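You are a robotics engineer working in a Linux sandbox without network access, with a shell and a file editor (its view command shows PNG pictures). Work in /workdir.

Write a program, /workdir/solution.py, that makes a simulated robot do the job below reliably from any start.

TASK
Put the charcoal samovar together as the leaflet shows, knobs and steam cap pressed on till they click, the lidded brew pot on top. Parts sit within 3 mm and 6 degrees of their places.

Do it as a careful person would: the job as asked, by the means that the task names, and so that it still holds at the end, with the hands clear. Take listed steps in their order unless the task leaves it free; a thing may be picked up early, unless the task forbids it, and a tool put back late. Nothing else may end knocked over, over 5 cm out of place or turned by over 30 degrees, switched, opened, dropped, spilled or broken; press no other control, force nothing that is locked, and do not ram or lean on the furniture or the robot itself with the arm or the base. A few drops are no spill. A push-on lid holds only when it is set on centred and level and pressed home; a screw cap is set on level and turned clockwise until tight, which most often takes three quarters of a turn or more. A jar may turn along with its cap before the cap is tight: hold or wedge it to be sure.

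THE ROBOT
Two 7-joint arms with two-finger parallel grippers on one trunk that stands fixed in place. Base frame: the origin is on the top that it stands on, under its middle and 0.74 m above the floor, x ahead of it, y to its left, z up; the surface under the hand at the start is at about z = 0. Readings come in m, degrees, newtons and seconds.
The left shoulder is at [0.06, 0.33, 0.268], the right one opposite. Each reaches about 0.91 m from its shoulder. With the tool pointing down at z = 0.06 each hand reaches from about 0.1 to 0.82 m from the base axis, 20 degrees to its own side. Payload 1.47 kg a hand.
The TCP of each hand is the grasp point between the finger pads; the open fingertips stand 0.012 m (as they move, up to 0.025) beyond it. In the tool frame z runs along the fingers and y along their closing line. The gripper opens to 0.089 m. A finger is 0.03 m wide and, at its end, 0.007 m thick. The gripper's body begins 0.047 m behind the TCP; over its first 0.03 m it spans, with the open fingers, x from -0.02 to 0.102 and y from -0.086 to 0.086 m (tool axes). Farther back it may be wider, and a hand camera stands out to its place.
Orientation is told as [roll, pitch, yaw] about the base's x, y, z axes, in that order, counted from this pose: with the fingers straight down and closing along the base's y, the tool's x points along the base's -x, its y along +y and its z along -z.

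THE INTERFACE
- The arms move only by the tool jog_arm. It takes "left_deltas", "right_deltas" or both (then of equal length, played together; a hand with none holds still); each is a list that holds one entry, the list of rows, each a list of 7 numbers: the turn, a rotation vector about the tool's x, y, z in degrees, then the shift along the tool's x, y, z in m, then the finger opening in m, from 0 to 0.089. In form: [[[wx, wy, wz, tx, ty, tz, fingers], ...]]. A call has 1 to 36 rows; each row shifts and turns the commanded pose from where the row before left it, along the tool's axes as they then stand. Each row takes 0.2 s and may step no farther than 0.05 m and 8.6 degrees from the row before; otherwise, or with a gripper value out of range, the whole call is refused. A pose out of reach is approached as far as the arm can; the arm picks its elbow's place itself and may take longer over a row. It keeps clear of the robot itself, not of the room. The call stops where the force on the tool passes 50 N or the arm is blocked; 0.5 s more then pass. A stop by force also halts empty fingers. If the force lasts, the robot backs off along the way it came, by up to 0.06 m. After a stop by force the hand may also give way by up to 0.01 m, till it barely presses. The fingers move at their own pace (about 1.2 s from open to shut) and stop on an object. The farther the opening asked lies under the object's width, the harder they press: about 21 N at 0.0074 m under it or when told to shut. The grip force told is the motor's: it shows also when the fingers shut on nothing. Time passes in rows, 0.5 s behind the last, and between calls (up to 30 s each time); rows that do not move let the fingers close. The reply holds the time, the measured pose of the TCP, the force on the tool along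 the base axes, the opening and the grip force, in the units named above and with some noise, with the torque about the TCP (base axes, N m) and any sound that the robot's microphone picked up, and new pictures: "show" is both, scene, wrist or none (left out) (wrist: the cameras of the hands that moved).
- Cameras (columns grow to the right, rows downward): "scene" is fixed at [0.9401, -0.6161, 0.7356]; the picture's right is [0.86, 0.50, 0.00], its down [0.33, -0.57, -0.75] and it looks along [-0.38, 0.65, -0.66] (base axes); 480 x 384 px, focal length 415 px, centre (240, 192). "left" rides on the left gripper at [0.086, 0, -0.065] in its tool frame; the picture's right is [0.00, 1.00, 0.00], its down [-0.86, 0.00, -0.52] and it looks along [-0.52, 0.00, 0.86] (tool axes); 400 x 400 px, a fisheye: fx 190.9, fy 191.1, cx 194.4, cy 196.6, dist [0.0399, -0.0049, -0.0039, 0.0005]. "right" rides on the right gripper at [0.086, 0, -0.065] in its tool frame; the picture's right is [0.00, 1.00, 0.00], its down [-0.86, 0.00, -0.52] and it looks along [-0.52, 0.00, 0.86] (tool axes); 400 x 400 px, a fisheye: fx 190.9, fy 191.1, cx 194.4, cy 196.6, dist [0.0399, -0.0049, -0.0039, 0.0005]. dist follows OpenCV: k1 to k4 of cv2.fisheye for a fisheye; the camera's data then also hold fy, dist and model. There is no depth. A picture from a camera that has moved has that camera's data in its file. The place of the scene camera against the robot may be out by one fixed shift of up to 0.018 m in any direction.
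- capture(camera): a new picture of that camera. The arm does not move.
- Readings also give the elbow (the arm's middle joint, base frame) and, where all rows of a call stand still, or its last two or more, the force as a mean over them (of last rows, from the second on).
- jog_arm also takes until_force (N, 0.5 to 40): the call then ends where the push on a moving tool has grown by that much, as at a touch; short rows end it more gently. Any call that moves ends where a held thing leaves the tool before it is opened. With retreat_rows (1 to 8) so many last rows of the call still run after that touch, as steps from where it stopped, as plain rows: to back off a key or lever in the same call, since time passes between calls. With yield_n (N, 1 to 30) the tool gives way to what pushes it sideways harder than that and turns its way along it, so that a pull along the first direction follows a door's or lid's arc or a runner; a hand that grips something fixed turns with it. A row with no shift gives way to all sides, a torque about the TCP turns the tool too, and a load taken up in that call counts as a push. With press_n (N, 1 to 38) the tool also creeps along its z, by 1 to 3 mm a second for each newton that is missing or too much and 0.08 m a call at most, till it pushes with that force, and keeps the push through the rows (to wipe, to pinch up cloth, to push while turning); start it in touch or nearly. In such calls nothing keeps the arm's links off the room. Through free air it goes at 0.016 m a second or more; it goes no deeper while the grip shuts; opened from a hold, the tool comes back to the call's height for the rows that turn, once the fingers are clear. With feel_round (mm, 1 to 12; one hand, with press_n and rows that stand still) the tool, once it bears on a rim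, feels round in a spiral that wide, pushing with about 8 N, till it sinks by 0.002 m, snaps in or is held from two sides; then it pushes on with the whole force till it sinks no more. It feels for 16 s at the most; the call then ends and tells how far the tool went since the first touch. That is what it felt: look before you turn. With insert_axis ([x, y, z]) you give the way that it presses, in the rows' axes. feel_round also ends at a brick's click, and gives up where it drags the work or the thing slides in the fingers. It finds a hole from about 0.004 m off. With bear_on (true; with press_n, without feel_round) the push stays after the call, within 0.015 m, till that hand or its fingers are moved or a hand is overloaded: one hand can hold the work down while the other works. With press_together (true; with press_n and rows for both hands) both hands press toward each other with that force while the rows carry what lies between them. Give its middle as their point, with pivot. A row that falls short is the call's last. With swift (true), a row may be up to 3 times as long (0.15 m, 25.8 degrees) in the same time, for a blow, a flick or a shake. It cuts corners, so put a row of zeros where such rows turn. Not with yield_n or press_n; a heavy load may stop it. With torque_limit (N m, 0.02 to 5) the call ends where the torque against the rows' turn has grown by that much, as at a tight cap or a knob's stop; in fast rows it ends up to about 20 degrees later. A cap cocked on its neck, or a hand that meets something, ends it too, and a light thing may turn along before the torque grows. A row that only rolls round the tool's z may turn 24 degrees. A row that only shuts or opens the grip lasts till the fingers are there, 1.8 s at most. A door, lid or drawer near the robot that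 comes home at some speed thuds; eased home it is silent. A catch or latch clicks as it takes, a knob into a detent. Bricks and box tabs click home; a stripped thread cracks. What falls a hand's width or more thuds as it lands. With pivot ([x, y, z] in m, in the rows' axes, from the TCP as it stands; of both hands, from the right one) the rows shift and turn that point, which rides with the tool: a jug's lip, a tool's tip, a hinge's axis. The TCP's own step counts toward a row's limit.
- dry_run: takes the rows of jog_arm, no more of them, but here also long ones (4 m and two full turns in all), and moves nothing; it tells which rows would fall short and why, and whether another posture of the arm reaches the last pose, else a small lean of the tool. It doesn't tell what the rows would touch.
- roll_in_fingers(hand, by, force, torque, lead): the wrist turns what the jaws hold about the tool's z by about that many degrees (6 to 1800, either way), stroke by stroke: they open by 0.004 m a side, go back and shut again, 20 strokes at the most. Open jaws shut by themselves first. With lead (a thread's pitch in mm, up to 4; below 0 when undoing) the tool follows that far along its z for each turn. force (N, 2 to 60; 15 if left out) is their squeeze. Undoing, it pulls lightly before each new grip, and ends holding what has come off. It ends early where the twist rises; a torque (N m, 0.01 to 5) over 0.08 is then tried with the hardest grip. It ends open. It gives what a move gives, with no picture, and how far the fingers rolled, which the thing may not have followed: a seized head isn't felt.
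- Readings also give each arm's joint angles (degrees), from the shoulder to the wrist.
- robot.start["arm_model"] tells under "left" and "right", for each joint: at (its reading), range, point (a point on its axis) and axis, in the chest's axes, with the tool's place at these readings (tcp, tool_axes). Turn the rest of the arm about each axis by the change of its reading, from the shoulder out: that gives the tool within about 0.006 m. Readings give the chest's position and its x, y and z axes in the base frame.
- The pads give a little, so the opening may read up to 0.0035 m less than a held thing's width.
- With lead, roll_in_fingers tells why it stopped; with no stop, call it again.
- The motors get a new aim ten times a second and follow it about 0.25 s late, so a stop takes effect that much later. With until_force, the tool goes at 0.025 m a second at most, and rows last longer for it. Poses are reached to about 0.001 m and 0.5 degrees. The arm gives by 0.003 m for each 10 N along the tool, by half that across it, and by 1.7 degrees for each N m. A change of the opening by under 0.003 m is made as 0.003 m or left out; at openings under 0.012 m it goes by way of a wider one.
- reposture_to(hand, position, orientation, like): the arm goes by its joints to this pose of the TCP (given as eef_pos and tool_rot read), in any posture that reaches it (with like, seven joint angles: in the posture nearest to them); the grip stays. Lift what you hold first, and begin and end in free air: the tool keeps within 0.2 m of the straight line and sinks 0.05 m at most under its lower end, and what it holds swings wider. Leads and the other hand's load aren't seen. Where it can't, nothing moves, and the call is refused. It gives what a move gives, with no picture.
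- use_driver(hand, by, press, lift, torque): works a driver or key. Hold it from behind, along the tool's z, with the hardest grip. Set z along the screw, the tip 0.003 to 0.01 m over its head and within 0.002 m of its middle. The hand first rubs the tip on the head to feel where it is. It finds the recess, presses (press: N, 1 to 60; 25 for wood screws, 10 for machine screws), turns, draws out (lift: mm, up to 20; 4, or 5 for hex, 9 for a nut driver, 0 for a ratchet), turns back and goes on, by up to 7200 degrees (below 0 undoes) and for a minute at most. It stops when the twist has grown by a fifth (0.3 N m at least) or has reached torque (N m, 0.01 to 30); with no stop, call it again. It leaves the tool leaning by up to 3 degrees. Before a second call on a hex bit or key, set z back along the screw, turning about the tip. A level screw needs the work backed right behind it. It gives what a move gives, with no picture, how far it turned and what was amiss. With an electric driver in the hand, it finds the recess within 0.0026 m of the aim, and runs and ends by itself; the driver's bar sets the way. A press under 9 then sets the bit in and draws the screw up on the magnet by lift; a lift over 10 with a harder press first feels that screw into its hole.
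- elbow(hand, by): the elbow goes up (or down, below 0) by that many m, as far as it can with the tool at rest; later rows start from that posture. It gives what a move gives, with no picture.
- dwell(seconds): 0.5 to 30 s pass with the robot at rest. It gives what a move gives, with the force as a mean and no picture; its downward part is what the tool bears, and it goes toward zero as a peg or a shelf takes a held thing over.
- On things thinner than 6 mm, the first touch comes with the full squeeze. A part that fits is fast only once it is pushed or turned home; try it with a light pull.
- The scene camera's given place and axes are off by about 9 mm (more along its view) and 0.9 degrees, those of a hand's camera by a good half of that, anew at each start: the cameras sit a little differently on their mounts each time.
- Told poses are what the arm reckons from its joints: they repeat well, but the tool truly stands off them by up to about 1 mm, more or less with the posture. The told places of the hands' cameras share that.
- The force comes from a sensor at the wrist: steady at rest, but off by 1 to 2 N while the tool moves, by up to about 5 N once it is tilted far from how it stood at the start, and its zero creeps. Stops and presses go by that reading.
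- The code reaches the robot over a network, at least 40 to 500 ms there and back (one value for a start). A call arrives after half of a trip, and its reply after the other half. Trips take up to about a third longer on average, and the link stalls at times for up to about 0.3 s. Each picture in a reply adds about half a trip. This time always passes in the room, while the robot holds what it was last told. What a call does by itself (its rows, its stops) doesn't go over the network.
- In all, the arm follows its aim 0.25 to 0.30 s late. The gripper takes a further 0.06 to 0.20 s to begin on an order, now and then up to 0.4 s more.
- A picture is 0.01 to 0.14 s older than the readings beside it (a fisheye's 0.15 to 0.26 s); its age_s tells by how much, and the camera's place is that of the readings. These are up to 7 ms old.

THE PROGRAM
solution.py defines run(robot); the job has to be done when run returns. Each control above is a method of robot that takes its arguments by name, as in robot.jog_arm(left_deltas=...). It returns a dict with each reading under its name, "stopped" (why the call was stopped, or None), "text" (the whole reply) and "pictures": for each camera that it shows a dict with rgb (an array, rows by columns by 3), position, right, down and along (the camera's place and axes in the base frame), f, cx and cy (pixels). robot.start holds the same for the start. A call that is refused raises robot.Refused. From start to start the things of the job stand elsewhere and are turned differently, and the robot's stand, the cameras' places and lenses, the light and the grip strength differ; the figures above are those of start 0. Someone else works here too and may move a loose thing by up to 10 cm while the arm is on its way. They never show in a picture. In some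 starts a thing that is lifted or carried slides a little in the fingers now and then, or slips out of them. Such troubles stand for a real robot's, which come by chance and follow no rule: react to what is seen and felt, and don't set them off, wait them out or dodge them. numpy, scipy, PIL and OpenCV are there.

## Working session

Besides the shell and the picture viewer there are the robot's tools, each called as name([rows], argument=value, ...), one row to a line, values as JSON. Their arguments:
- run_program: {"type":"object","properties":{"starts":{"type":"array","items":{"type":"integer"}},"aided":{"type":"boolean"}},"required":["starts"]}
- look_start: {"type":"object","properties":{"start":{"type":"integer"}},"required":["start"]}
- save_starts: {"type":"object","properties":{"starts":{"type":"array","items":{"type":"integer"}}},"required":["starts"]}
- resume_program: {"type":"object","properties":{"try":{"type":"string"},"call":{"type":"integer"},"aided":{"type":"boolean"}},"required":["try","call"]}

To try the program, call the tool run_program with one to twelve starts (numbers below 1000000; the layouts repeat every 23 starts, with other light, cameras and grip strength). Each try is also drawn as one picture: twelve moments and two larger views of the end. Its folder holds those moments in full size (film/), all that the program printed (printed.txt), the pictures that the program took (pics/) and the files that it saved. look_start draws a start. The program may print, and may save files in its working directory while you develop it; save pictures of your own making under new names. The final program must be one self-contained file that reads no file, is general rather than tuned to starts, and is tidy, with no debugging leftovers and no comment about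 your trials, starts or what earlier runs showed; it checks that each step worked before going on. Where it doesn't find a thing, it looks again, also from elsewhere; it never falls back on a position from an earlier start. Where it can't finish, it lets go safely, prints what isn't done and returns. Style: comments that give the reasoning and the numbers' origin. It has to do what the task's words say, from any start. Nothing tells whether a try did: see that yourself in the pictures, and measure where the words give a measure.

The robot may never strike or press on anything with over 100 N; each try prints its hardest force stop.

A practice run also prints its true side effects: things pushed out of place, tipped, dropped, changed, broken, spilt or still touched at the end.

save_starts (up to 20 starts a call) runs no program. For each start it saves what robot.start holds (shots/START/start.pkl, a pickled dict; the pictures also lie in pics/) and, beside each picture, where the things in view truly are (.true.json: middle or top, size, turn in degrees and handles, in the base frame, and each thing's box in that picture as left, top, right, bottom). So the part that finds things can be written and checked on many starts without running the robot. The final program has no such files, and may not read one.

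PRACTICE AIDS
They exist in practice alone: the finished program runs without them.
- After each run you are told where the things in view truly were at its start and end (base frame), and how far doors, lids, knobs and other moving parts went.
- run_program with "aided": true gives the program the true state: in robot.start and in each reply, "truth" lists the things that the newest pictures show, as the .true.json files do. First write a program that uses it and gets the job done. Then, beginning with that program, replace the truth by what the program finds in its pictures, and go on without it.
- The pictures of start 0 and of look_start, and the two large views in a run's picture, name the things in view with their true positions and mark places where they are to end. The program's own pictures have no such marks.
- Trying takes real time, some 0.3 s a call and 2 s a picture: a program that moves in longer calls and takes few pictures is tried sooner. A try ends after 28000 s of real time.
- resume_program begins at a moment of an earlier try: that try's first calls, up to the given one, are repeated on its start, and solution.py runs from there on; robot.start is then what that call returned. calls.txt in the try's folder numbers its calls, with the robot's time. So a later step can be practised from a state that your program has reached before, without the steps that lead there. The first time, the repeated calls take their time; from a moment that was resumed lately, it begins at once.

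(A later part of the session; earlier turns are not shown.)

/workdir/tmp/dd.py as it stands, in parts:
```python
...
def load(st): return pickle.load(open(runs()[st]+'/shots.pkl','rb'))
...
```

run_program(starts=[87,79,73,75], aided=true)

```text
start 87: the program ran to its end; ended at 2896 s after 1410 calls; force stops 0; side effects: none; picture: runs/025_start87/film.png
truly, at the start (base frame, m): charcoal samovar middle [0.539, 0.007, 0.075], turned -55.0 degrees; copper flue middle [0.535, -0.24, 0.07], turned 60.0 degrees; ring lid middle [0.395, 0.255, 0.026], turned 161.0 degrees; tap key middle [0.47, -0.262, 0.037], turned -115.0 degrees; wooden grip middle [0.661, -0.298, 0.019], turned 11.0 degrees; wooden grip middle [0.574, -0.374, 0.019], turned 166.0 degrees; samovar crown middle [0.392, 0.414, 0.027], turned 41.0 degrees; little brew pot middle [0.606, 0.384, 0.036], turned 127.0 degrees; brew pot lid middle [0.489, 0.393, 0.023], turned -15.0 degrees; black lid knob middle [0.725, -0.433, 0.009], turned 54.0 degrees; black lid knob middle [0.474, -0.151, 0.021], turned -154.0 degrees; steam cap middle [0.598, -0.261, 0.019], turned 0.0 degrees; samovar leaflet middle [0.238, -0.099, 0.133], turned 87.0 degrees; drying board middle [0.5, 0.315, 0.005], turned 97.0 degrees; polishing board middle [0.54, -0.265, 0.015], turned 90.0 degrees
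truly, at the end (base frame, m): charcoal samovar middle [0.539, 0.007, 0.075], turned -54.0 degrees; copper flue middle [0.564, 0.019, 0.127], turned -111.0 degrees; ring lid middle [0.545, 0.073, 0.169], turned -15.0 degrees; tap key middle [0.49, -0.028, 0.099], turned 126.0 degrees; wooden grip middle [0.612, -0.048, 0.126], turned 126.0 degrees; samovar crown middle [0.392, 0.414, 0.027], turned 41.0 degrees; little brew pot middle [0.606, 0.384, 0.036], turned 127.0 degrees; brew pot lid middle [0.489, 0.393, 0.023], turned -15.0 degrees; black lid knob middle [0.725, -0.433, 0.009], turned 54.0 degrees; black lid knob middle [0.474, -0.151, 0.021], turned -154.0 degrees; steam cap middle [0.598, -0.261, 0.019], turned 0.0 degrees; gilt-rimmed glass middle [0.338, 0.585, 0.051], turned 90.0 degrees; glass holder middle [0.422, 0.558, 0.038], turned 90.0 degrees; glass board middle [0.38, 0.62, 0.005], turned 90.0 degrees; gilt-rimmed glass middle [0.338, 0.705, 0.051], turned 90.0 degrees; glass holder middle [0.422, 0.678, 0.038], turned 90.0 degrees
3, 4373.01], [0.47, 411.52]] d[-1.5  0.6  0. ] yaw-0.5
[1105  2248s]    REVIEW brew pot [607.3 383.7  36.4] tilt 0
[1105  2248s]    REVIEW crown [393.7 413.5  26.8] tilt 1
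[1105  2248s]    REVIEW pot lid [490.6 391.9  22.9] tilt 0
[1105  2248s]    REVIEW lid knob [ 473.1 -150.4   18.5] tilt 2
[1105  2248s]    REVIEW lid knob [ 725.4 -434.     8.3] tilt 87
[1105  2248s]    REVIEW steam cap [ 597.6 -260.6   17.7] tilt 5
[1105  2248s] -- step 4 ring lid
Trying again: the ring lid is not found.
[1131  2310s] -- step 4 ring lid
Trying again: the ring lid is not found.
[1157  2361s] -- step 4 ring lid
Trying again: the ring lid is not found.
[1215  2471s] REFOUND [560.9  23.9  -0. ] [[0.44, 4180.0], [0.41, 355.74]] d[-1.2  0.4 -0. ] yaw-0.5
[1215  2471s]    REVIEW ring lid [396.6 414.8  51. ] tilt 63
[1215  2471s]    REVIEW brew pot [607.3 383.1  36.8] tilt 1
[1215  2471s]    REVIEW crown [389.6 412.5  33.8] tilt 74
[1215  2471s]    REVIEW pot lid [490.6 391.3  23.6] tilt 2
[1215  2471s]    REVIEW lid knob [ 472.6 -149.8   18.8] tilt 1
[1215  2471s]    REVIEW lid knob [ 725.3 -433.6    7.9] tilt 82
[1215  2471s]    REVIEW steam cap [ 597.5 -259.6   17.2] tilt 6
[1215  2471s] -- step 4 ring lid
[1222  2508s] examine ring lid [410.2 420.4  53.8] merit 0.00 d[-134.8  347.4 -115.2] tilt 96.3/33 yaw32.1
Trying again: the ring lid is not found.
[1247  2552s] -- step 4 ring lid
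Trying again: the ring lid is not found.
[1273  2604s] -- step 4 ring lid
Trying again: the ring lid is not found.
[1331  2713s] REFOUND [560.7  23.6  -0. ] [[0.44, 4162.47], [0.42, 354.11]] d[-1.4  0.1 -0. ] yaw-0.4
[1331  2713s]    REVIEW brew pot [607.3 383.6  36.5] tilt 0
[1331  2713s]    REVIEW crown [393.4 413.1  26.6] tilt 1
[1331  2713s]    REVIEW pot lid [490.5 391.7  22.9] tilt 1
[1331  2713s]    REVIEW lid knob [ 473.  -150.5   19.1] tilt 1
[1331  2713s]    REVIEW lid knob [ 726.  -434.4    8.5] tilt 86
[1331  2713s]    REVIEW steam cap [ 597.8 -260.7   17. ] tilt 2
[1331  2713s] -- step 4 ring lid
Trying again: the ring lid is not found.
[1357  2780s] -- step 4 ring lid
Trying again: the ring lid is not found.
[1383  2831s] -- step 4 ring lid
Trying again: the ring lid is not found.
Giving up: the ring lid could not be put in its place. Not in place: ring lid, steam cap, lid knob, lid knob, crown, brew pot, pot lid
[1410  2896s] END {'reposture_to': array([ 654. , 1946.2, 2459.2]), 'capture': array([584. , 377.9,   0. ]), 'jog_arm': array([172. , 405.1, 437. ])} pictures 584 cpu 753

start 79: the program ran to its end; ended at 1030 s after 512 calls; force stops 0; side effects: none; picture: runs/025_start79/film.png
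truly, at the start (base frame, m): charcoal samovar middle [0.499, -0.103, 0.075], turned -15.0 degrees; copper flue middle [0.43, -0.495, 0.07], turned 70.0 degrees; ring lid middle [0.413, 0.278, 0.024], turned -79.0 degrees; tap key middle [0.63, -0.296, 0.037], turned -110.0 degrees; wooden grip middle [0.432, -0.364, 0.019], turned -1.0 degrees; wooden grip middle [0.696, -0.356, 0.009], turned -15.0 degrees; samovar crown middle [0.533, 0.298, 0.023], turned 28.0 degrees; little brew pot middle [0.671, 0.075, 0.036], turned 83.0 degrees; brew pot lid middle [0.619, 0.196, 0.023], turned -150.0 degrees; black lid knob middle [0.576, -0.369, 0.021], turned -48.0 degrees; black lid knob middle [0.386, -0.433, 0.021], turned -25.0 degrees; steam cap middle [0.519, -0.471, 0.019], turned -68.0 degrees; samovar leaflet middle [0.188, -0.057, 0.133], turned 86.0 degrees; polishing board middle [0.518, -0.38, 0.015], turned 91.0 degrees; drying board middle [0.549, 0.164, 0.005], turned 98.0 degrees
truly, at the end (base frame, m): charcoal samovar middle [0.499, -0.103, 0.075], turned -15.0 degrees; ring lid middle [0.508, -0.077, 0.159], turned -17.0 degrees; tap key middle [0.484, -0.161, 0.099], turned 165.0 degrees; wooden grip middle [0.422, -0.053, 0.126], turned -15.0 degrees; wooden grip middle [0.592, -0.098, 0.126], turned -15.0 degrees; samovar crown middle [0.508, -0.077, 0.192], turned 34.0 degrees; little brew pot middle [0.508, -0.077, 0.225], turned -17.0 degrees; brew pot lid middle [0.509, -0.077, 0.257], turned 164.0 degrees; black lid knob middle [0.546, -0.088, 0.167], turned -14.0 degrees; black lid knob middle [0.469, -0.065, 0.167], turned 177.0 degrees; steam cap middle [0.519, -0.038, 0.165], turned 66.0 degrees; gilt-rimmed glass middle [0.338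, 0.485, 0.051], turned 90.0 degrees; gilt-rimmed glass middle [0.338, 0.605, 0.051], turned 90.0 degrees; glass holder middle [0.422, 0.458, 0.038], turned 90.0 degrees; glass board middle [0.38, 0.52, 0.005], turned 90.0 degrees; glass holder middle [0.422, 0.578, 0.038], turned 90.0 degrees
66, 1296.87], [0.59, 122.59]] d[ 2.3 -0.8  0. ] yaw-0.1
[ 427   848s]     touch 3 short by [ 0.  -0.2  8.2] F [-0.2  0.2  1. ]
[ 434   858s]   track True [[0.61, 2336.99], [0.55, 258.88]] d[ 2.2 -0.7  0. ] yaw-0.2
[ 434   858s]   sits True [ 0.5 -0.4 -0.1] deg 0.8 d[ 1.1 -0.2 -0.1] tilt 0.8/0
[ 434   858s] DONE crown cpu 106
[ 434   858s] -- step 9 brew pot
[ 446   893s] examine brew pot [671.8  76.   36. ] merit 0.72 d[0.8 1.  0. ] yaw0.8
[ 446   893s] plan brew pot seat left cost 0.1 lean 0 0 w 58.0 open 78 70 gcost 0.00
[ 454   912s]   rest share 0.63 moved [-0.   0.7 -0.3] [ 0.9 -0.2 -0.4] d[1.7 0.3 0.3] tilt 0.5/0 yaw0.7
[ 455   914s]   taken w 56.0 grip 27.5 hover d[ 1.3 -0.   0. ] yaw0.6
[ 459   922s]   load share 0.58 moved [ 1.4 -0.5 -0.2] [-0.5  0.3 -0.5] d[ 1.1 -0.1  0.3] tilt 0.6/0 yaw0.3
[ 459   922s]   track True [[0.58, 1035.1], [0.58, 89.75]] d[ 2.1 -0.7  0. ] yaw0.1
[ 462   926s]   load share 0.61 moved [0. 0. 0.] [0. 0. 0.] d[ 1.5 -0.1 -0.1] tilt 0.2/0 yaw0.8
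[ 462   926s]   track True [[0.59, 954.72], [0.54, 94.88]] d[ 2.2 -0.8  0. ] yaw0.0
[ 466   934s]     touch 3 short by [ 0.5 -0.6  8.5] F [-0.2  0.3  1.4]
[ 473   945s]   track True [[0.6, 2151.42], [0.51, 216.32]] d[ 2.3 -0.9  0. ] yaw-0.1
[ 473   945s]   sits True [ 0.8 -0.2  0.5] deg 0.3 d[ 1.7 -0.7  0.5] tilt 0.3/0 yaw0.7
[ 473   945s] DONE brew pot cpu 115
[ 473   945s] -- step 10 pot lid
[ 484   978s] examine pot lid [620.  195.9  23. ] merit 0.72 d[ 1.  -0.1  0. ]
[ 484   978s] plan pot lid seat left cost 0.0 lean 0 0 w 13.6 open 34 26 gcost 0.00
[ 494   992s]   rest share 0.63 moved [-0.3  0.5 -0. ] [-0.3 -0.1 -0. ] d[ 0.1 -0.6  0. ] tilt 0.3/0
[ 495   994s]   taken w 13.6 grip 27.9 hover d[-0.3 -0.2  0. ]
[ 499  1002s]   load share 0.52 moved [0. 0. 0.] [0. 0. 0.] d[ 0.4 -0.1 -0.4]
[ 499  1002s]   track True [[0.59, 1267.46], [0.5, 73.68]] d[ 2.2 -1.1  0. ] yaw-0.1
[ 502  1006s]   load share 0.49 moved [ 0.2 -0.   0.7] [-0.  0. -0.] d[ 0.4 -0.8 -0.8] tilt 0.1/0
[ 502  1006s]   track True [[0.6, 1234.25], [0.51, 77.94]] d[ 2.3 -1.   0. ] yaw-0.1
[ 504  1012s]     touch 3 short by [ 0.1 -0.1  7.3] F [-0.4  0.5  1.2]
[ 511  1023s]   track True [[0.61, 2788.66], [0.58, 183.65]] d[ 2.6 -1.   0. ] yaw-0.1
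[ 511  1023s]   sits True [0.2 0.2 0.8] deg 1.1 d[ 0.8 -0.3  0.8] tilt 1.1/0
[ 511  1023s] DONE pot lid cpu 123
[ 512  1030s] END {'jog_arm': array([293. , 724.8, 675.2]), 'reposture_to': array([103. , 312.2, 354.4]), 'capture': array([116. ,  86.4,   0. ])} pictures 116 cpu 123

start 73: the program ran to its end; ended at 1818 s after 719 calls; force stops 0; side effects: none; picture: runs/025_start73/film.png
truly, at the start (base frame, m): charcoal samovar middle [0.586, 0.071, 0.075], turned 94.0 degrees; copper flue middle [0.574, -0.124, 0.07], turned -175.0 degrees; ring lid middle [0.422, 0.26, 0.026], turned -83.0 degrees; tap key middle [0.476, -0.104, 0.037], turned 148.0 degrees; wooden grip middle [0.588, -0.329, 0.019], turned -20.0 degrees; wooden grip middle [0.671, -0.234, 0.019], turned 176.0 degrees; samovar crown middle [0.381, 0.379, 0.023], turned 99.0 degrees; little brew pot middle [0.626, 0.244, 0.036], turned -16.0 degrees; brew pot lid middle [0.565, 0.414, 0.023], turned 88.0 degrees; black lid knob middle [0.481, -0.2, 0.021], turned -140.0 degrees; black lid knob middle [0.501, -0.259, 0.021], turned 123.0 degrees; steam cap middle [0.662, -0.316, 0.019], turned 53.0 degrees; samovar leaflet middle [0.198, -0.011, 0.133], turned 93.0 degrees; drying board middle [0.541, 0.33, 0.005], turned 93.0 degrees; polishing board middle [0.54, -0.215, 0.015], turned 90.0 degrees
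truly, at the end (base frame, m): charcoal samovar middle [0.586, 0.071, 0.075], turned 94.0 degrees; copper flue middle [0.574, -0.124, 0.07], turned -175.0 degrees; ring lid middle [0.422, 0.26, 0.026], turned -83.0 degrees; tap key middle [0.476, -0.104, 0.037], turned 148.0 degrees; wooden grip middle [0.588, -0.329, 0.019], turned -20.0 degrees; wooden grip middle [0.723, 0.022, 0.009], turned 49.0 degrees; samovar crown middle [0.381, 0.379, 0.023], turned 99.0 degrees; little brew pot middle [0.626, 0.244, 0.036], turned -16.0 degrees; brew pot lid middle [0.565, 0.414, 0.023], turned 88.0 degrees; black lid knob middle [0.481, -0.2, 0.021], turned -140.0 degrees; black lid knob middle [0.501, -0.259, 0.021], turned 123.0 degrees; steam cap middle [0.662, -0.316, 0.019], turned 53.0 degrees; gilt-rimmed glass middle [0.338, 0.635, 0.051], turned 90.0 degrees; glass holder middle [0.422, 0.608, 0.038], turned 90.0 degrees; glass board middle [0.38, 0.67, 0.005], turned 90.0 degrees; gilt-rimmed glass middle [0.338, 0.755, 0.051], turned 90.0 degrees
  1525s]    REVIEW lid knob [ 480.9 -199.9   18.9] tilt 5
[ 614  1525s]    REVIEW steam cap [ 662.6 -316.6   16.8] tilt 1
[ 614  1525s] -- step 0 wooden grip
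[ 625  1569s] examine wooden grip [722.9  22.    9.1] merit 0.81 d[-0.1 -0.   0.1] yaw0.3 tilt 0.2
[ 625  1569s] NO PLAN
Trying again: no hand can get at the wooden grip.
[ 625  1569s] -- step 0 wooden grip
[ 637  1602s] examine wooden grip [722.8  21.7   9.2] merit 0.75 d[-0.2 -0.3  0.2] yaw1.1 tilt -1.0
[ 637  1602s] NO PLAN
Trying again: no hand can get at the wooden grip.
[ 637  1602s] -- step 0 wooden grip
[ 649  1636s] examine wooden grip [722.9  21.7   9.2] merit 0.77 d[-0.1 -0.3  0.2] yaw1.0 tilt -0.8
[ 649  1636s] NO PLAN
Trying again: no hand can get at the wooden grip.
[ 682  1695s] REFOUND [557.7  69.1  -0. ] [[0.73, 3431.84], [0.61, 571.59]] d[ 0.   0.1 -0. ] yaw-0.1
[ 682  1695s]    REVIEW ring lid [422.9 259.5  25.8] tilt 1
[ 682  1695s]    REVIEW flue [ 573.7 -124.    69.4] tilt 0
[ 682  1695s]    REVIEW brew pot [628.  243.7  36.4] tilt 0
[ 682  1695s]    REVIEW crown [381.7 379.2  23.2] tilt 21
[ 682  1695s]    REVIEW pot lid [565.7 413.5  23. ] tilt 0
[ 682  1695s]    REVIEW tap key [ 475.5 -103.1   35.2] tilt 3
[ 682  1695s]    REVIEW wooden grip [722.9  22.4   8.1] tilt 89
[ 682  1695s]    REVIEW wooden grip [ 587.3 -329.    16.9] tilt 89
[ 682  1695s]    REVIEW lid knob [ 480.4 -199.9   18.4] tilt 2
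[ 682  1695s]    REVIEW lid knob [ 500.2 -259.2   18.3] tilt 2
[ 682  1695s]    REVIEW steam cap [ 661.8 -316.5   17.4] tilt 5
[ 682  1695s] -- step 0 wooden grip
[ 693  1740s] examine wooden grip [723.1  21.8   9.1] merit 0.80 d[ 0.1 -0.2  0.1] yaw1.0 tilt -0.5
[ 693  1740s] NO PLAN
Trying again: no hand can get at the wooden grip.
[ 693  1740s] -- step 0 wooden grip
[ 705  1774s] examine wooden grip [722.9  21.8   9.2] merit 0.77 d[-0.1 -0.2  0.2] yaw1.1 tilt -0.8
[ 705  1774s] NO PLAN
Trying again: no hand can get at the wooden grip.
[ 705  1774s] -- step 0 wooden grip
[ 717  1807s] examine wooden grip [722.7  21.8   9.1] merit 0.76 d[-0.3 -0.2  0.1] yaw0.7 tilt -0.3
[ 717  1807s] NO PLAN
Trying again: no hand can get at the wooden grip.
Giving up: the wooden grip could not be put in its place. Not in place: wooden grip, wooden grip, tap key, flue, ring lid, steam cap, lid knob, lid knob, crown, brew pot, pot lid
[ 719  1818s] END {'reposture_to': array([ 273. ,  792.1, 1031.8]), 'capture': array([252. , 198.3,   0. ]), 'jog_arm': array([194. , 607.9, 786.6])} pictures 252 cpu 361

start 75: the program ran to its end; ended at 1106 s after 568 calls; force stops 0; side effects: none; picture: runs/025_start75/film.png
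truly, at the start (base frame, m): charcoal samovar middle [0.558, -0.053, 0.075], turned -29.0 degrees; copper flue middle [0.561, -0.257, 0.07], turned 166.0 degrees; ring lid middle [0.448, 0.216, 0.026], turned 34.0 degrees; tap key middle [0.624, -0.221, 0.037], turned 176.0 degrees; wooden grip middle [0.432, -0.222, 0.019], turned 89.0 degrees; wooden grip middle [0.531, -0.414, 0.019], turned 34.0 degrees; samovar crown middle [0.515, 0.358, 0.023], turned 108.0 degrees; little brew pot middle [0.597, 0.212, 0.036], turned 14.0 degrees; brew pot lid middle [0.644, 0.128, 0.023], turned 7.0 degrees; black lid knob middle [0.384, -0.3, 0.011], turned 21.0 degrees; black lid knob middle [0.432, -0.305, 0.021], turned 13.0 degrees; steam cap middle [0.609, -0.405, 0.019], turned -133.0 degrees; polishing board middle [0.54, -0.315, 0.015], turned 90.0 degrees; samovar leaflet middle [0.223, -0.002, 0.133], turned 100.0 degrees
truly, at the end (base frame, m): charcoal samovar middle [0.558, -0.053, 0.075], turned -28.0 degrees; ring lid middle [0.573, -0.028, 0.159], turned -28.0 degrees; tap key middle [0.53, -0.105, 0.099], turned -29.0 degrees; wooden grip middle [0.649, -0.069, 0.126], turned 152.0 degrees; wooden grip middle [0.494, 0.013, 0.126], turned -28.0 degrees; samovar crown middle [0.573, -0.028, 0.192], turned -14.0 degrees; little brew pot middle [0.572, -0.028, 0.225], turned -28.0 degrees; brew pot lid middle [0.573, -0.029, 0.257], turned -159.0 degrees; black lid knob middle [0.537, -0.009, 0.167], turned 26.0 degrees; black lid knob middle [0.608, -0.047, 0.167], turned 115.0 degrees; steam cap middle [0.591, 0.007, 0.165], turned -128.0 degrees; gilt-rimmed glass middle [0.338, 0.535, 0.051], turned 90.0 degrees; glass holder middle [0.422,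 0.508, 0.038], turned 90.0 degrees; gilt-rimmed glass middle [0.338, 0.655, 0.051], turned 90.0 degrees; glass board middle [0.38, 0.57, 0.005], turned 90.0 degrees; glass holder middle [0.422, 0.628, 0.038], turned 90.0 degrees
 [[0.74, 938.78], [0.82, 95.37]] d[ 0.6 -0.6 -0. ] yaw-0.2
[ 484   914s]     touch 3 short by [0.6 0.  8.1] F [-0.3 -0.3  0.2]
[ 491   925s]   track True [[0.69, 2474.75], [0.68, 267.38]] d[ 0.1 -0.4 -0. ] yaw-0.2
[ 491   925s]   sits True [0.9 0.3 0.6] deg 0.3 d[-0.3 -0.8  0.6] tilt 0.3/0
[ 491   925s] DONE crown cpu 122
[ 491   925s] -- step 9 brew pot
[ 503   958s] examine brew pot [598.1 211.1  36. ] merit 0.81 d[ 1.1 -0.9 -0. ] yaw0.1
[ 503   958s] plan brew pot seat left cost 0.0 lean 0 0 w 58.0 open 78 70 gcost 0.00
[ 511   974s]   rest share 0.70 moved [-0.2  0.4 -0.2] [ 0.2 -0.2 -0. ] d[ 0.6 -0.7  0.2] tilt 0.1/0 yaw0.3
[ 512   976s]   taken w 58.0 grip 27.3 hover d[ 0.2  0.  -0. ] yaw0.3
[ 516   982s]   load share 0.67 moved [ 0.4  0.5 -0.1] [0.2 0.1 0.2] d[ 0.8 -1.   0.2] tilt 0.1/0 yaw0.4
[ 516   982s]   track True [[0.64, 985.59], [0.71, 90.64]] d[ 0.2 -0.6 -0. ] yaw-0.1
[ 518   985s]   load share 0.71 moved [0. 0. 0.] [0. 0. 0.] d[ 0.2 -1.3  0.4] tilt 0.2/0 yaw0.4
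[ 518   985s]   track True [[0.66, 924.08], [0.77, 85.23]] d[ 0.3 -0.4 -0. ] yaw-0.2
[ 522   992s]     touch 3 short by [0.  0.2 8.3] F [ 0.6 -0.1  0.4]
[ 529  1004s]   track True [[0.67, 2092.11], [0.7, 250.02]] d[ 0.6 -0.1 -0. ] yaw-0.1
[ 529  1004s]   sits True [ 0.   0.3 -0.1] deg 0.3 d[ 0.9 -1.1 -0.1] tilt 0.2/0 yaw0.4
[ 529  1004s] DONE brew pot cpu 129
[ 529  1004s] -- step 10 pot lid
[ 540  1047s] examine pot lid [644.4 126.7  23. ] merit 0.82 d[ 0.4 -1.3  0. ]
[ 540  1047s] plan pot lid seat left cost 0.0 lean 0 0 w 13.6 open 34 26 gcost 0.00
[ 549  1070s]   rest share 0.69 moved [-0.3  0.4 -0. ] [-0.2  0.1  0. ] d[-0.8 -0.8  0. ] tilt 0.2/0
[ 550  1072s]   taken w 14.0 grip 28.4 hover d[-0.6 -0.4  0. ]
[ 554  1082s]   load share 0.39 moved [0. 0. 0.] [0. 0. 0.] d[0.1 0.2 0. ] tilt 0.1/0
[ 554  1082s]   track True [[0.67, 1466.72], [0.54, 84.64]] d[ 0.3 -0.2 -0. ] yaw-0.2
[ 556  1085s]   load share 0.39 moved [0. 0. 0.] [0. 0. 0.] d[-0.4  0.3  0. ] tilt 0.3/0
[ 556  1085s]   track True [[0.67, 1478.19], [0.57, 88.46]] d[ 0.2 -0.2 -0. ] yaw-0.2
[ 560  1092s]     touch 3 short by [ 0.3 -0.2  8.1] F [0.  0.  0.5]
[ 567  1101s]   track True [[0.65, 2783.68], [0.52, 189.32]] d[-0.3 -0.5 -0. ] yaw-0.3
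[ 567  1101s]   sits True [ 0.5 -0.5 -0.1] deg 0.7 d[-0.8 -0.3 -0.1] tilt 0.7/0
[ 567  1101s] DONE pot lid cpu 137
[ 568  1106s] END {'reposture_to': array([119. , 325.4, 377.6]), 'capture': array([133. ,  87.8,   0. ]), 'jog_arm': array([316. , 758. , 728.6])} pictures 133 cpu 137
```

```bash
cd /workdir; grep -v "REVIEW" runs/025_start87/printed.txt | sed -n '19,100p' | cut -c1-150; echo; grep -v "REVIEW" runs/025_start73/printed.txt | sed -n '19,50p' | cut -c1-150
```

```text
[  47    75s] -- step 0 wooden grip
[  58   130s] examine wooden grip [ 659.9 -297.4   19. ] merit 0.76 d[-1.1  0.6  0. ] yaw-0.4 tilt 0.0
[  58   130s] plan wooden grip ASIDE tilt 90 right cost 2.4 lean 10 5 w 55.0 open 75 67 gcost 1.71
[  69   152s]   rest share 0.53 moved [0.2 0.  0. ] [-0.  0. -0.] d[-1.2  1.2  0. ] yaw-0.4 tilt 0.1
[  70   154s]   taken w 54.9 grip 21.9 hover d[-1.3  0.6  0. ] yaw-0.5 tilt 0.0
[  74   164s]   load share 0.63 moved [-0.4  0.3 -0.8] [ 0.1 -0.8 -0. ] d[-1.4  1.1  0.9] yaw0.1 tilt -0.2
[  76   169s]     touch 3 short by [0.7 0.  8.9] F [-0.1  0.   0.7]
[  78   172s]   put aside [ 531.  -320.9   19.9] tilt 90
[  78   172s] -- step 0 wooden grip
[  91   201s] examine wooden grip [ 531.4 -321.1   19. ] merit 0.77 d[-0.6  0.9  0. ] yaw0.2 tilt 0.1
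[  91   201s] plan wooden grip seat right cost 0.3 lean 0 15 w 18.000000000000004 open 38 30 gcost 0.00
[  99   219s]   rest share 0.32 moved [-0.   0.2  0. ] [-0. -0. -0.] d[-0.1  0.9  0. ] yaw0.1 tilt 0.2
[ 100   221s]   taken w 17.7 grip 22.6 hover d[-0.5  1.1  0. ] yaw0.4 tilt 0.1
[ 103   227s]   load share 0.62 moved [-0.1 -0.1 -0.6] [0.  1.1 0. ] d[-0.6  0.3  0.6] yaw0.0 tilt 1.1
[ 103   227s]   track True [[0.68, 953.92], [0.75, 175.48]] d[-1.5  0.7  0. ] yaw0.4
[ 105   230s]   load share 0.58 moved [ 0.  -0.3  0.2] [ 0.   0.4 -0. ] d[-0.4  0.4  0.9] yaw0.2 tilt 0.3
[ 105   230s]   track True [[0.67, 939.52], [0.74, 180.78]] d[-1.6  0.6  0. ] yaw0.5
[ 109   237s]     touch 3 short by [-0.1 -0.7  9.9] F [-0.1  0.2  1.1]
[ 120   253s]   track True [[0.62, 1305.6], [0.65, 235.41]] d[-1.3  0.5  0. ] yaw0.6
[ 120   253s]   sits True [-0.1 -1.   0.9] deg 0.8 d[-0.9  1.   0.5] yaw1.3 tilt -0.2
[ 120   253s] DONE wooden grip cpu 53
[ 120   253s] -- step 1 wooden grip
[ 132   279s] examine wooden grip [ 561.  -398.8   14.4] merit 0.00 d[-50.  -96.8  -4.6] yaw-5.4 tilt 24.7
[ 132   279s] SOUGHT wooden grip [ 610.2 -301.1   19.2]
[ 144   305s] examine wooden grip [ 609.9 -301.3   19. ] merit 0.80 d[-1.1  0.7  0. ] yaw0.5 tilt -0.2
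[ 144   305s] plan wooden grip ASIDE tilt 90 right cost 2.3 lean 0 0 w 55.0 open 75 67 gcost 1.61
[ 152   322s]   rest share 0.59 moved [-0.3  0.2  0. ] [-0.1  0.   0. ] d[-0.8  1.1  0. ] yaw0.8 tilt -0.2
[ 153   324s]   taken w 54.9 grip 23.0 hover d[-0.3  1.7  0. ] yaw0.4 tilt -0.2
[ 157   334s]   load share 0.79 moved [0. 0. 0.] [0. 0. 0.] d[-1.3  1.   0.1] yaw0.9 tilt 0.1
[ 159   339s]     touch 3 short by [ 0.6 -0.3  8. ] F [-0.4  0.4  1.1]
[ 161   344s]   put aside [ 530.9 -321.3   19. ] tilt 90
[ 161   344s] -- step 1 wooden grip
[ 174   372s] examine wooden grip [ 530.9 -321.1   19.1] merit 0.75 d[-1.1  0.9  0.1] yaw0.1 tilt -0.4
[ 174   372s] plan wooden grip seat right cost 0.3 lean 0 15 w 18.000000000000004 open 38 30 gcost 0.00
[ 182   390s]   rest share 0.41 moved [-0.3  0.2  0. ] [-0.  0. -0.] d[-0.3  0.3  0.1] yaw-0.2 tilt -0.2
[ 183   392s]   taken w 17.7 grip 23.0 hover d[-0.2 -0.1  0.1] yaw0.0 tilt -0.4
[ 187   399s]   load share 0.48 moved [-0.  -0.2 -0.7] [0.  1.4 0. ] d[-0.8  0.2  0.6] yaw0.8 tilt -1.6
[ 187   399s]   track True [[0.67, 1058.09], [0.44, 168.9]] d[-0.9 -0.2  0. ] yaw0.6
[ 190   404s]   load share 0.65 moved [0. 0. 0.] [0. 0. 0.] d[-0.9  0.8  1.2] yaw-0.6 tilt 0.2
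[ 190   404s]   track True [[0.57, 1009.17], [0.38, 184.63]] d[-0.5 -1.1  0. ] yaw0.8
[ 193   409s]     touch 3 short by [-0.5  0.5 10.1] F [-0.4  1.   1.4]
[ 205   433s]   track True [[0.56, 1571.36], [0.5, 250.86]] d[ 1.7 -1.5  0. ] yaw-0.3
[ 205   433s]   sits True [ 0.2 -1.4  0.3] deg 0.3 d[ 1.4 -1.5 -0.1] yaw-0.1 tilt -0.2
[ 205   433s] DONE wooden grip cpu 62
[ 205   433s] -- step 2 tap key
[ 218   465s] examine tap key [ 469.3 -261.6   36.6] merit 0.64 d[-0.7  0.4 -0.4] yaw-1.1
[ 218   465s] plan tap key seat right cost 0.5 lean 0 0 w 31.8 open 52 44 gcost 0.50
[ 226   484s]   rest share 0.67 moved [0.1 0.1 0. ] [-0.1 -0.4 -0. ] d[-0.7  0.6 -0.4] tilt 0.4/0 yaw-0.5
[ 227   486s]   taken w 31.9 grip 23.1 hover d[-0.6  0.5 -0.4] yaw-0.6
[ 230   493s]   load share 0.54 moved [-0.6 -0.3 -1. ] [ 0.2 -1.7  0. ] d[-0.3  0.1  0.5] tilt 1.5/1 yaw-0.2
[ 230   493s]   track True [[0.74, 1238.17], [0.67, 163.47]] d[-1.1  0.2  0. ] yaw-0.5
[ 233   499s]   load share 0.65 moved [0. 0. 0.] [0. 0. 0.] d[-1.3  0.5  0.5] tilt 0.2/2 yaw-0.5
[ 233   499s]   track True [[0.54, 990.75], [0.67, 138.92]] d[-1.  -0.3  0. ] yaw-0.5
[ 237   507s]     touch 3 short by [-0.3  0.4  8.8] F [0.2 0.4 1.3]
[ 248   530s]   track True [[0.62, 1034.92], [0.64, 220.41]] d[-1.3  0.9  0. ] yaw-0.5
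[ 248   530s]   sits True [-0.5 -0.2 -0.4] deg 1.6 d[-1.2  1.5 -0.2] tilt 1.6/0 yaw-0.3
[ 248   530s] DONE tap key cpu 68
[ 248   530s] -- step 3 flue
[ 256   543s] examine flue [ 534.3 -239.5   70. ] merit 0.77 d[-0.7  0.5  0. ]
[ 256   543s] plan flue seat right cost 0.2 lean 0 0 w 32.0 open 52 44 gcost 0.20
[ 264   558s]   rest share 0.81 moved [-0.3 -0.3  0. ] [ 0.   0.1 -0. ] d[-0.9  0.1 -0. ] tilt 0.2/0
[ 265   560s]   taken w 31.3 grip 22.5 hover d[-1.   0.3  0. ]
Trying again: the flue slipped out of the fingers.
[ 266   562s] -- step 3 flue
[ 273   574s] examine flue [ 536.2 -238.5   70. ] merit 0.75 d[-0.8  0.5  0. ]
[ 273   574s] plan flue seat right cost 0.2 lean 0 0 w 32.0 open 52 44 gcost 0.20
[ 281   588s]   rest share 0.81 moved [-0.  -0.3  0. ] [-0.   0.3 -0. ] d[-0.9 -0.  -0. ] tilt 0.2/0
[ 282   590s]   taken w 31.6 grip 22.7 hover d[-0.8  0.1  0. ]
[ 285   598s]   load share 0.60 moved [-0.   0.9  0. ] [-0.3 -0.   0. ] d[-1.2  0.9 -0.2] tilt 0.3/0
[ 285   598s]   track True [[0.68, 1245.54], [0.58, 77.21]] d[-1.2  0.   0. ] yaw-0.3
[ 287   604s]   load share 0.36 moved [ 0.   0.3 -0.2] [ 0.1  0.  -0. ] d[-0.7  0.9  0.4] tilt 0.2/0
[ 287   604s]   track True [[0.68, 1230.76], [0.69, 111.89]] d[-1.2  0.3  0. ] yaw-0.3
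[ 291   611s]     touch 3 short by [0.1 0.4 7.7] F [0.4 0.6 0.8]
[ 300   627s]   track True [[0.69, 2585.59], [0.72, 292.23]] d[-1.2  0.5  0. ] yaw-0.3
[ 300   627s]   sits True [ 0.1 -1.1  0.1] deg 0.1 d[-1.9  0.4  0.5] tilt 0.1/0
[ 300   627s] DONE flue cpu 74
[ 300   627s] -- step 4 ring lid
[ 313   651s] examine ring lid [396.3 254.4  26. ] merit 0.66 d[ 1.3 -0.6 -0. ] yaw-0.5
[ 313   651s] plan ring lid seat left cost 0.3 lean 0 0 w 43.2 open 63 55 gcost 0.00
[ 321   667s]   rest share 0.70 moved [0.1 0.8 0. ] [-0.6 -0.4  0.4] d[ 0.9 -0.4 -0. ] tilt 0.6/0 yaw0.1
[ 322   669s]   taken w 41.5 grip 22.8 hover d[ 0.5 -0.5 -0. ] yaw0.2
Trying again: the ring lid slipped out of the fingers.

[  47    86s] -- step 0 wooden grip
[  58   143s] examine wooden grip [ 670.2 -233.9   19.1] merit 0.74 d[-0.8  0.1  0.1] yaw0.2 tilt -0.5
[  58   143s] plan wooden grip seat right cost 2.3 lean 11 10 w 18.000000000000004 open 38 25 gcost 0.10
[  66   161s]   rest share 0.64 moved [-0.2  0.3 -0. ] [-0.1 -0.1 -0. ] d[0.1 0.  0.1] yaw-0.3 tilt -0.6
[  67   163s]   taken w 17.6 grip 26.6 hover d[ 0.4 -0.2  0.1] yaw0.2 tilt -0.5
[  69   169s] HEARD thud
Trying again: the wooden grip slipped out of the fingers.
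[  69   169s] -- step 0 wooden grip
[  81   196s] examine wooden grip [603.9  32.6  24.4] merit 0.00 d[-119.1   10.6   15.4] yaw-46.0 tilt 55.9
[  81   196s] SOUGHT wooden grip [723.1  22.4   8.4]
[  93   228s] examine wooden grip [723.1  22.1   9. ] merit 0.81 d[0.1 0.1 0. ] yaw0.5 tilt -0.1
[  93   228s] NO PLAN
Trying again: no hand can get at the wooden grip.
[  93   228s] -- step 0 wooden grip
[ 105   262s] examine wooden grip [723.2  21.8   9.1] merit 0.80 d[ 0.2 -0.2  0.1] yaw0.8 tilt -0.6
[ 105   262s] NO PLAN
Trying again: no hand can get at the wooden grip.
[ 138   320s] REFOUND [557.7  69.5  -0. ] [[0.71, 3423.72], [0.62, 572.88]] d[ 0.1  0.4 -0. ] yaw-0.1
[ 138   320s] -- step 0 wooden grip
[ 149   364s] examine wooden grip [723.   21.9   9. ] merit 0.78 d[ 0.  -0.1  0. ] yaw0.3 tilt 0.1
[ 149   364s] NO PLAN
Trying again: no hand can get at the wooden grip.
[ 149   364s] -- step 0 wooden grip
[ 161   398s] examine wooden grip [722.7  22.    9. ] merit 0.78 d[-0.3 -0.  -0. ] yaw0.6 tilt -0.0
[ 161   398s] NO PLAN
Trying again: no hand can get at the wooden grip.
[ 161   398s] -- step 0 wooden grip
[ 173   430s] examine wooden grip [723.   21.8   9.1] merit 0.78 d[ 0.  -0.2  0.1] yaw0.8 tilt -0.6
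[ 173   430s] NO PLAN
Trying again: no hand can get at the wooden grip.
[ 206   490s] REFOUND [557.6  69.3  -0. ] [[0.73, 3425.5], [0.63, 578.29]] d[-0.1  0.2 -0. ] yaw-0.0
[ 206   490s] -- step 0 wooden grip
```

View /workdir/runs/025_start87/film.png

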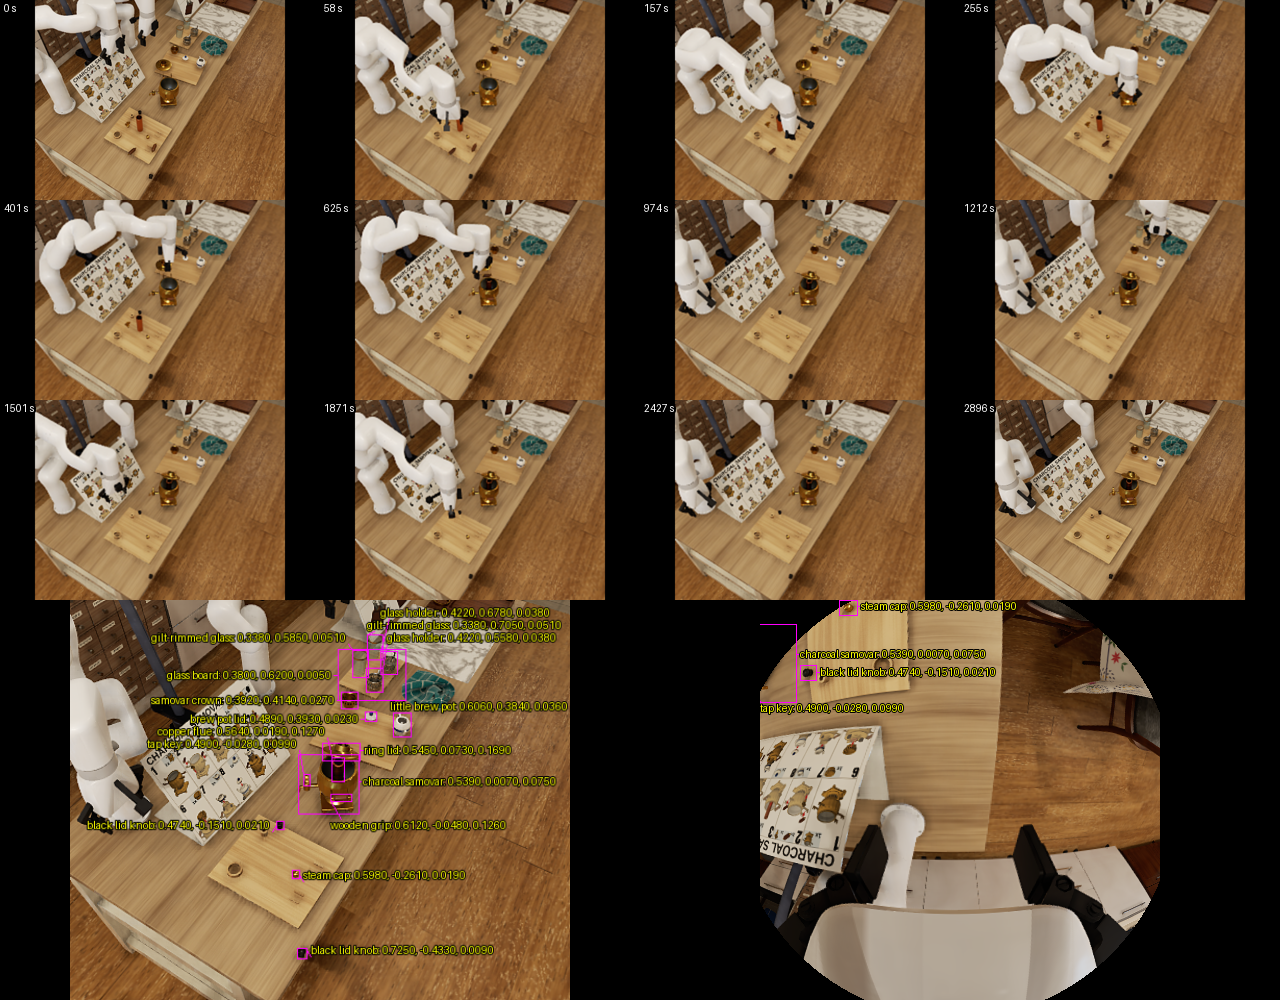

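```bash
cd /workdir; grep -v "REVIEW" runs/025_start87/printed.txt | sed -n '100,135p' | cut -c1-150; ./py tmp/lg.py 025_start87 330-352 | cut -c1-220; ./py tmp/lg.py 025_start73 64-70 | cut -c1-220; cat tmp/lg.py
```

```text
Trying again: the ring lid slipped out of the fingers.
[ 324   676s] -- step 4 ring lid
[ 336   706s] examine ring lid [558.4  37.4  56. ] merit 0.01 d[  13.4  -35.6 -113. ] tilt 98.7/33 yaw-109.3
Trying again: the ring lid is not found.
[ 362   758s] -- step 4 ring lid
[ 375   789s] SOUGHT ring lid [ 568.9 -385.9   34.3]
[ 382   808s] examine ring lid [ 618.5 -389.6   55.6] merit 0.00 d[  73.5 -462.6 -113.4] tilt 79.4/33 yaw-9.0
Trying again: the ring lid is not found.
[ 438   900s] REFOUND [560.9  23.7   0. ] [[0.36, 4106.17], [0.41, 353.09]] d[45.1 33.1  0. ] yaw179.3
[ 438   900s] -- step 4 ring lid
Trying again: the ring lid is not found.
[ 464   962s] -- step 4 ring lid
Trying again: the ring lid is not found.
[ 490  1013s] -- step 4 ring lid
Trying again: the ring lid is not found.
[ 549  1122s] REFOUND [560.5  24.1   0. ] [[0.43, 4369.4], [0.47, 411.0]] d[-1.6  0.6  0. ] yaw-0.4
[ 549  1122s] -- step 4 ring lid
Trying again: the ring lid is not found.
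[ 575  1187s] -- step 4 ring lid
Trying again: the ring lid is not found.
[ 601  1237s] -- step 4 ring lid
Trying again: the ring lid is not found.
[ 659  1345s] REFOUND [561.   23.8  -0. ] [[0.43, 4164.04], [0.38, 370.16]] d[-1.   0.2 -0. ] yaw-0.1
[ 659  1345s] -- step 4 ring lid
Trying again: the ring lid is not found.
[ 685  1408s] -- step 4 ring lid
Trying again: the ring lid is not found.
[ 711  1461s] -- step 4 ring lid
Trying again: the ring lid is not found.
[ 769  1568s] REFOUND [560.8  24.    0. ] [[0.44, 4168.39], [0.4, 356.44]] d[-1.3  0.5  0. ] yaw-0.5
[ 769  1568s] -- step 4 ring lid
[ 776  1604s] examine ring lid [392.9 418.   63.8] merit 0.00 d[-152.1  345.  -105.2] tilt 91.6/33 yaw98.9
Trying again: the ring lid is not found.
[ 801  1648s] -- step 4 ring lid
Trying again: the ring lid is not found.
[ 827  1700s] -- step 4 ring lid
330 repo l 1 [0. 0. 0.] op 0 {} t 692.7 [608.5 124.3 221.4] F [-0.3 -0.5 -0.3] w 88.3  None
331 jog_ l 12 [ -0.52  -0.08 100.13] op 89 {'until_force': 7} t 697.5 [607.9 124.5 121. ] F [-0.1 -0.6 -0.4] w 88.3  None
332 capture {'camera': 'left'}
333 jog_ l 5 [   0.17    0.   -100.  ] op 89 {} t 699.4 [607.4 124.  221. ] F [-0.1 -0.6 -0.5] w 88.3  None
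334 repo l 1 [0. 0. 0.] op 0 {} t 701.5 [529.6 152.8 220.8] F [-0.4 -0.6 -0.4] w 88.3  None
335 jog_ l 11 [ 0.18 -0.07 99.53] op 89 {'until_force': 7} t 706.3 [529.9 153.  120.8] F [-0.1 -0.4 -0.1] w 88.3  None
336 capture {'camera': 'left'}
337 jog_ l 5 [   0.35   -0.35 -100.  ] op 89 {} t 718.9 [529.6 152.9 220.9] F [-0.1 -0.7 -0.4] w 88.3  None
338 repo l 1 [0. 0. 0.] op 0 {} t 721.0 [525.2 279.3 224.1] F [-0.3 -0.6 -0.4] w 88.3  None
339 capture {'camera': 'left'}
340 repo l 1 [0. 0. 0.] op 0 {} t 724.1 [582.5 300.5 224.8] F [-0.1 -0.8 -0.5] w 88.3  None
341 capture {'camera': 'left'}
342 repo l 1 [0. 0. 0.] op 0 {} t 725.9 [619.1 280.2 224. ] F [-0.4 -0.7 -0.4] w 88.3  None
343 capture {'camera': 'left'}
344 repo l 1 [0. 0. 0.] op 0 {} t 727.7 [634.1 239.8 224.1] F [-0.1 -0.5 -0.4] w 88.3  None
345 capture {'camera': 'left'}
346 repo l 1 [0. 0. 0.] op 0 {} t 730.3 [582.7 179.9 225.1] F [ 0.  -0.5 -0.2] w 88.3  None
347 capture {'camera': 'left'}
348 repo l 1 [0. 0. 0.] op 0 {} t 733.0 [513.8 218.5 224.7] F [-0.1 -0.8 -0.3] w 88.3  None
349 capture {'camera': 'left'}
350 repo l 1 [0. 0. 0.] op 0 {} t 744.0 [299.7 470.3 330. ] F [-0.3 -0.5 -0.4] w 88.3  None
351 repo r 1 [0. 0. 0.] op 0 {} t 747.1 [ 472.9 -190.1  224.1] F [0.9 0.3 0.6] w 88.7  None
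352 capture {'camera': 'right'}

64 jog_ r 10 [-0.67 -0.07 43.96] op 38 {'until_force': 5} t 159.3 [ 670.8 -230.1   39. ] F [-0.1 -0.2  0.2] w 38.5  None
65 jog_ r 1 [0. 0. 0.] op 0 {} t 161.0 [ 670.7 -230.1   39.1] F [-0.1 -0.2  0.3] w 17.6  None
66 capture {'camera': 'right'}
67 jog_ r 5 [  4.64  -0.04 -24.57] op 0 {} t 163.3 [ 670.8 -230.2   63.6] F [ 0.   0.  -0.1] w 17.6  None
68 jog_ r 12 [  27.85   -0.26 -147.39] op 0 {} t 166.7 [ 670.2 -230.6  214.2] F [ 0.1 -0.2 -0.1] w 17.6  None
69 repo r 1 [0. 0. 0.] op 0 {} t 168.6 [626.7   7.5 212.3] F [-4.2  8.2  0.9] w 0.0 thud stopped (right hand): the held thing left the tool; the commanded pose is now the measured one
70 jog_ r 1 [0. 0. 0.] op 89 {} t 171.5 [633.9  -6.1 212.9] F [0.2 0.  0.1] w 88.9  None

from dv import *
import glob
def log_of(run): return pickle.load(open(glob.glob(f'/workdir/runs/{run}*')[0]+'/log.pkl','rb'))
def show(L,a,b):
    for n in range(a,b+1):
        name,args,r=L[n]
        if isinstance(r,str): print(n,name,'REFUSED',r); continue
        if name=='capture': print(n,'capture',args); continue
        h=args.get('hand') or ('left' if 'left_deltas' in args else 'right'); rows=np.array(args.get(h+'_deltas',[[[0]*7]])[0])
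        print(n,name[:4],h[0],len(rows),rows[:,3:6].sum(0)*1e3,'op',round(rows[-1,6]*1e3),{k:v for k,v in args.items() if k in('until_force','press_n')},'t',round(r['t'],1),np.array(r[h+'_eef_pos'])*1e3,'F',np.array(r[h+'_ft_force']),'w',round(r[h+'_grip_width']*1e3,1),r.get('heard') or '',str(r['stopped'])[:150])
if __name__=='__main__':
    L=log_of(sys.argv[1]); 
    for a in sys.argv[2:]: show(L,*map(int,a.split('-'))); print()
```

```bash
cd /workdir; ./py tmp/lg.py 025_start87 320-324 | cut -c1-220; cat > tmp/sl.py <<'E'
"""where all slips so far happened"""
from lg import *
for d in sorted(glob.glob('/workdir/runs/0[12]*/log.pkl')):
    L=pickle.load(open(d,'rb')); took=None
    for n,(name,a,r) in enumerate(L):
        if isinstance(r,str) or name in('capture','start'): continue
        h=a.get('hand') or ('left' if 'left_deltas' in a else 'right'); w=r[h+'_grip_width']; p=np.array(r[h+'_eef_pos'])
        if name=='jog_arm':
            op=a[h+'_deltas'][0][-1][6]
            if op>0: took=None
            elif took is None and w>.004: took=(p,r['t'],w); last=p; path=0; continue
        if took:
            path+=np.linalg.norm(p-last); last=p
            if w<took[2]-.0035: print(d.split('/')[-2],n,name,'w %.0f'%(took[2]*1e3),'after %.1fs path %.0f mm'%(r['t']-took[1],path*1e3),'at',p*1e3,r.get('heard') or '',str(r['stopped'])[:60]); took=None
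E
./py tmp/sl.py
```

```text
320 jog_ l 1 [0. 0. 0.] op 0 {} t 666.6 [396.1 254.3  52.9] F [-0.5 -0.6  0.4] w 41.5  None
321 capture {'camera': 'left'}
322 jog_ l 5 [  0.04  -0.   -25.  ] op 0 {} t 668.6 [396.4 254.3  77.7] F [-0.1 -0.6 -2. ] w 41.5  None
323 jog_ l 13 [   0.31   -0.   -175.  ] op 0 {} t 672.0 [396.5 255.4 253.1] F [-0.3 -0.6 -1.8] w 41.5  None
324 repo l 1 [0. 0. 0.] op 0 {} t 675.8 [544.8  71.2 268.2] F [-0.7 -0.6 -1.3] w 16.7  stopped (left hand): the held thing left the tool; the commanded pose is now the measured one

017_start39 305 jog_arm w 43 after 4.0s path 153 mm at [457.6 112.5 206.4] thud stopped in row 9 (right hand): the held thing left the tool;
017_start39 455 jog_arm w 19 after 10.2s path 386 mm at [ 550.9 -329.8   98.1]  stopped in row 9 (right hand): the held thing left the tool;
021_start36 177 reposture_to w 18 after 6.7s path 257 mm at [ 502.  -140.3  210. ] thud stopped (right hand): the held thing left the tool; the comm
021_start36 580 jog_arm w 58 after 3.9s path 83 mm at [384.  348.4 131. ]  stopped in row 5 (left hand): the held thing left the tool; 
024_start87 193 jog_arm w 32 after 3.6s path 98 mm at [ 466.4 -260.6  163.9]  stopped in row 6 (right hand): the held thing left the tool;
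024_start87 420 jog_arm w 18 after 20.5s path 554 mm at [ 552.7 -335.5   77.5]  stopped in row 18 (right hand): the held thing left the tool
024_start87 581 jog_arm w 18 after 28.0s path 531 mm at [ 551.5 -335.1  112.7]  stopped in row 9 (right hand): the held thing left the tool;
024_start87 668 jog_arm w 32 after 3.5s path 84 mm at [ 574.7 -352.1  148.3]  stopped in row 5 (right hand): the held thing left the tool;
024_start87 711 jog_arm w 6 after 18.3s path 425 mm at [ 543.1 -358.4   91.7]  stopped in row 1 (right hand): the held thing left the tool;
024_start87 818 jog_arm w 18 after 16.6s path 320 mm at [ 589.5 -375.    70.9]  stopped in row 14 (right hand): the held thing left the tool
024_start88 447 reposture_to w 20 after 7.5s path 174 mm at [ 532.1 -187.5  180.3] thud stopped (right hand): the held thing left the tool; the comm
025_start73 69 reposture_to w 18 after 7.6s path 417 mm at [626.7   7.5 212.3] thud stopped (right hand): the held thing left the tool; the comm
025_start87 266 jog_arm w 31 after 3.9s path 123 mm at [ 534.7 -239.3  252.4]  stopped in row 8 (right hand): the held thing left the tool;
025_start87 324 reposture_to w 42 after 9.2s path 437 mm at [544.8  71.2 268.2]  stopped (left hand): the held thing left the tool; the comma
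```

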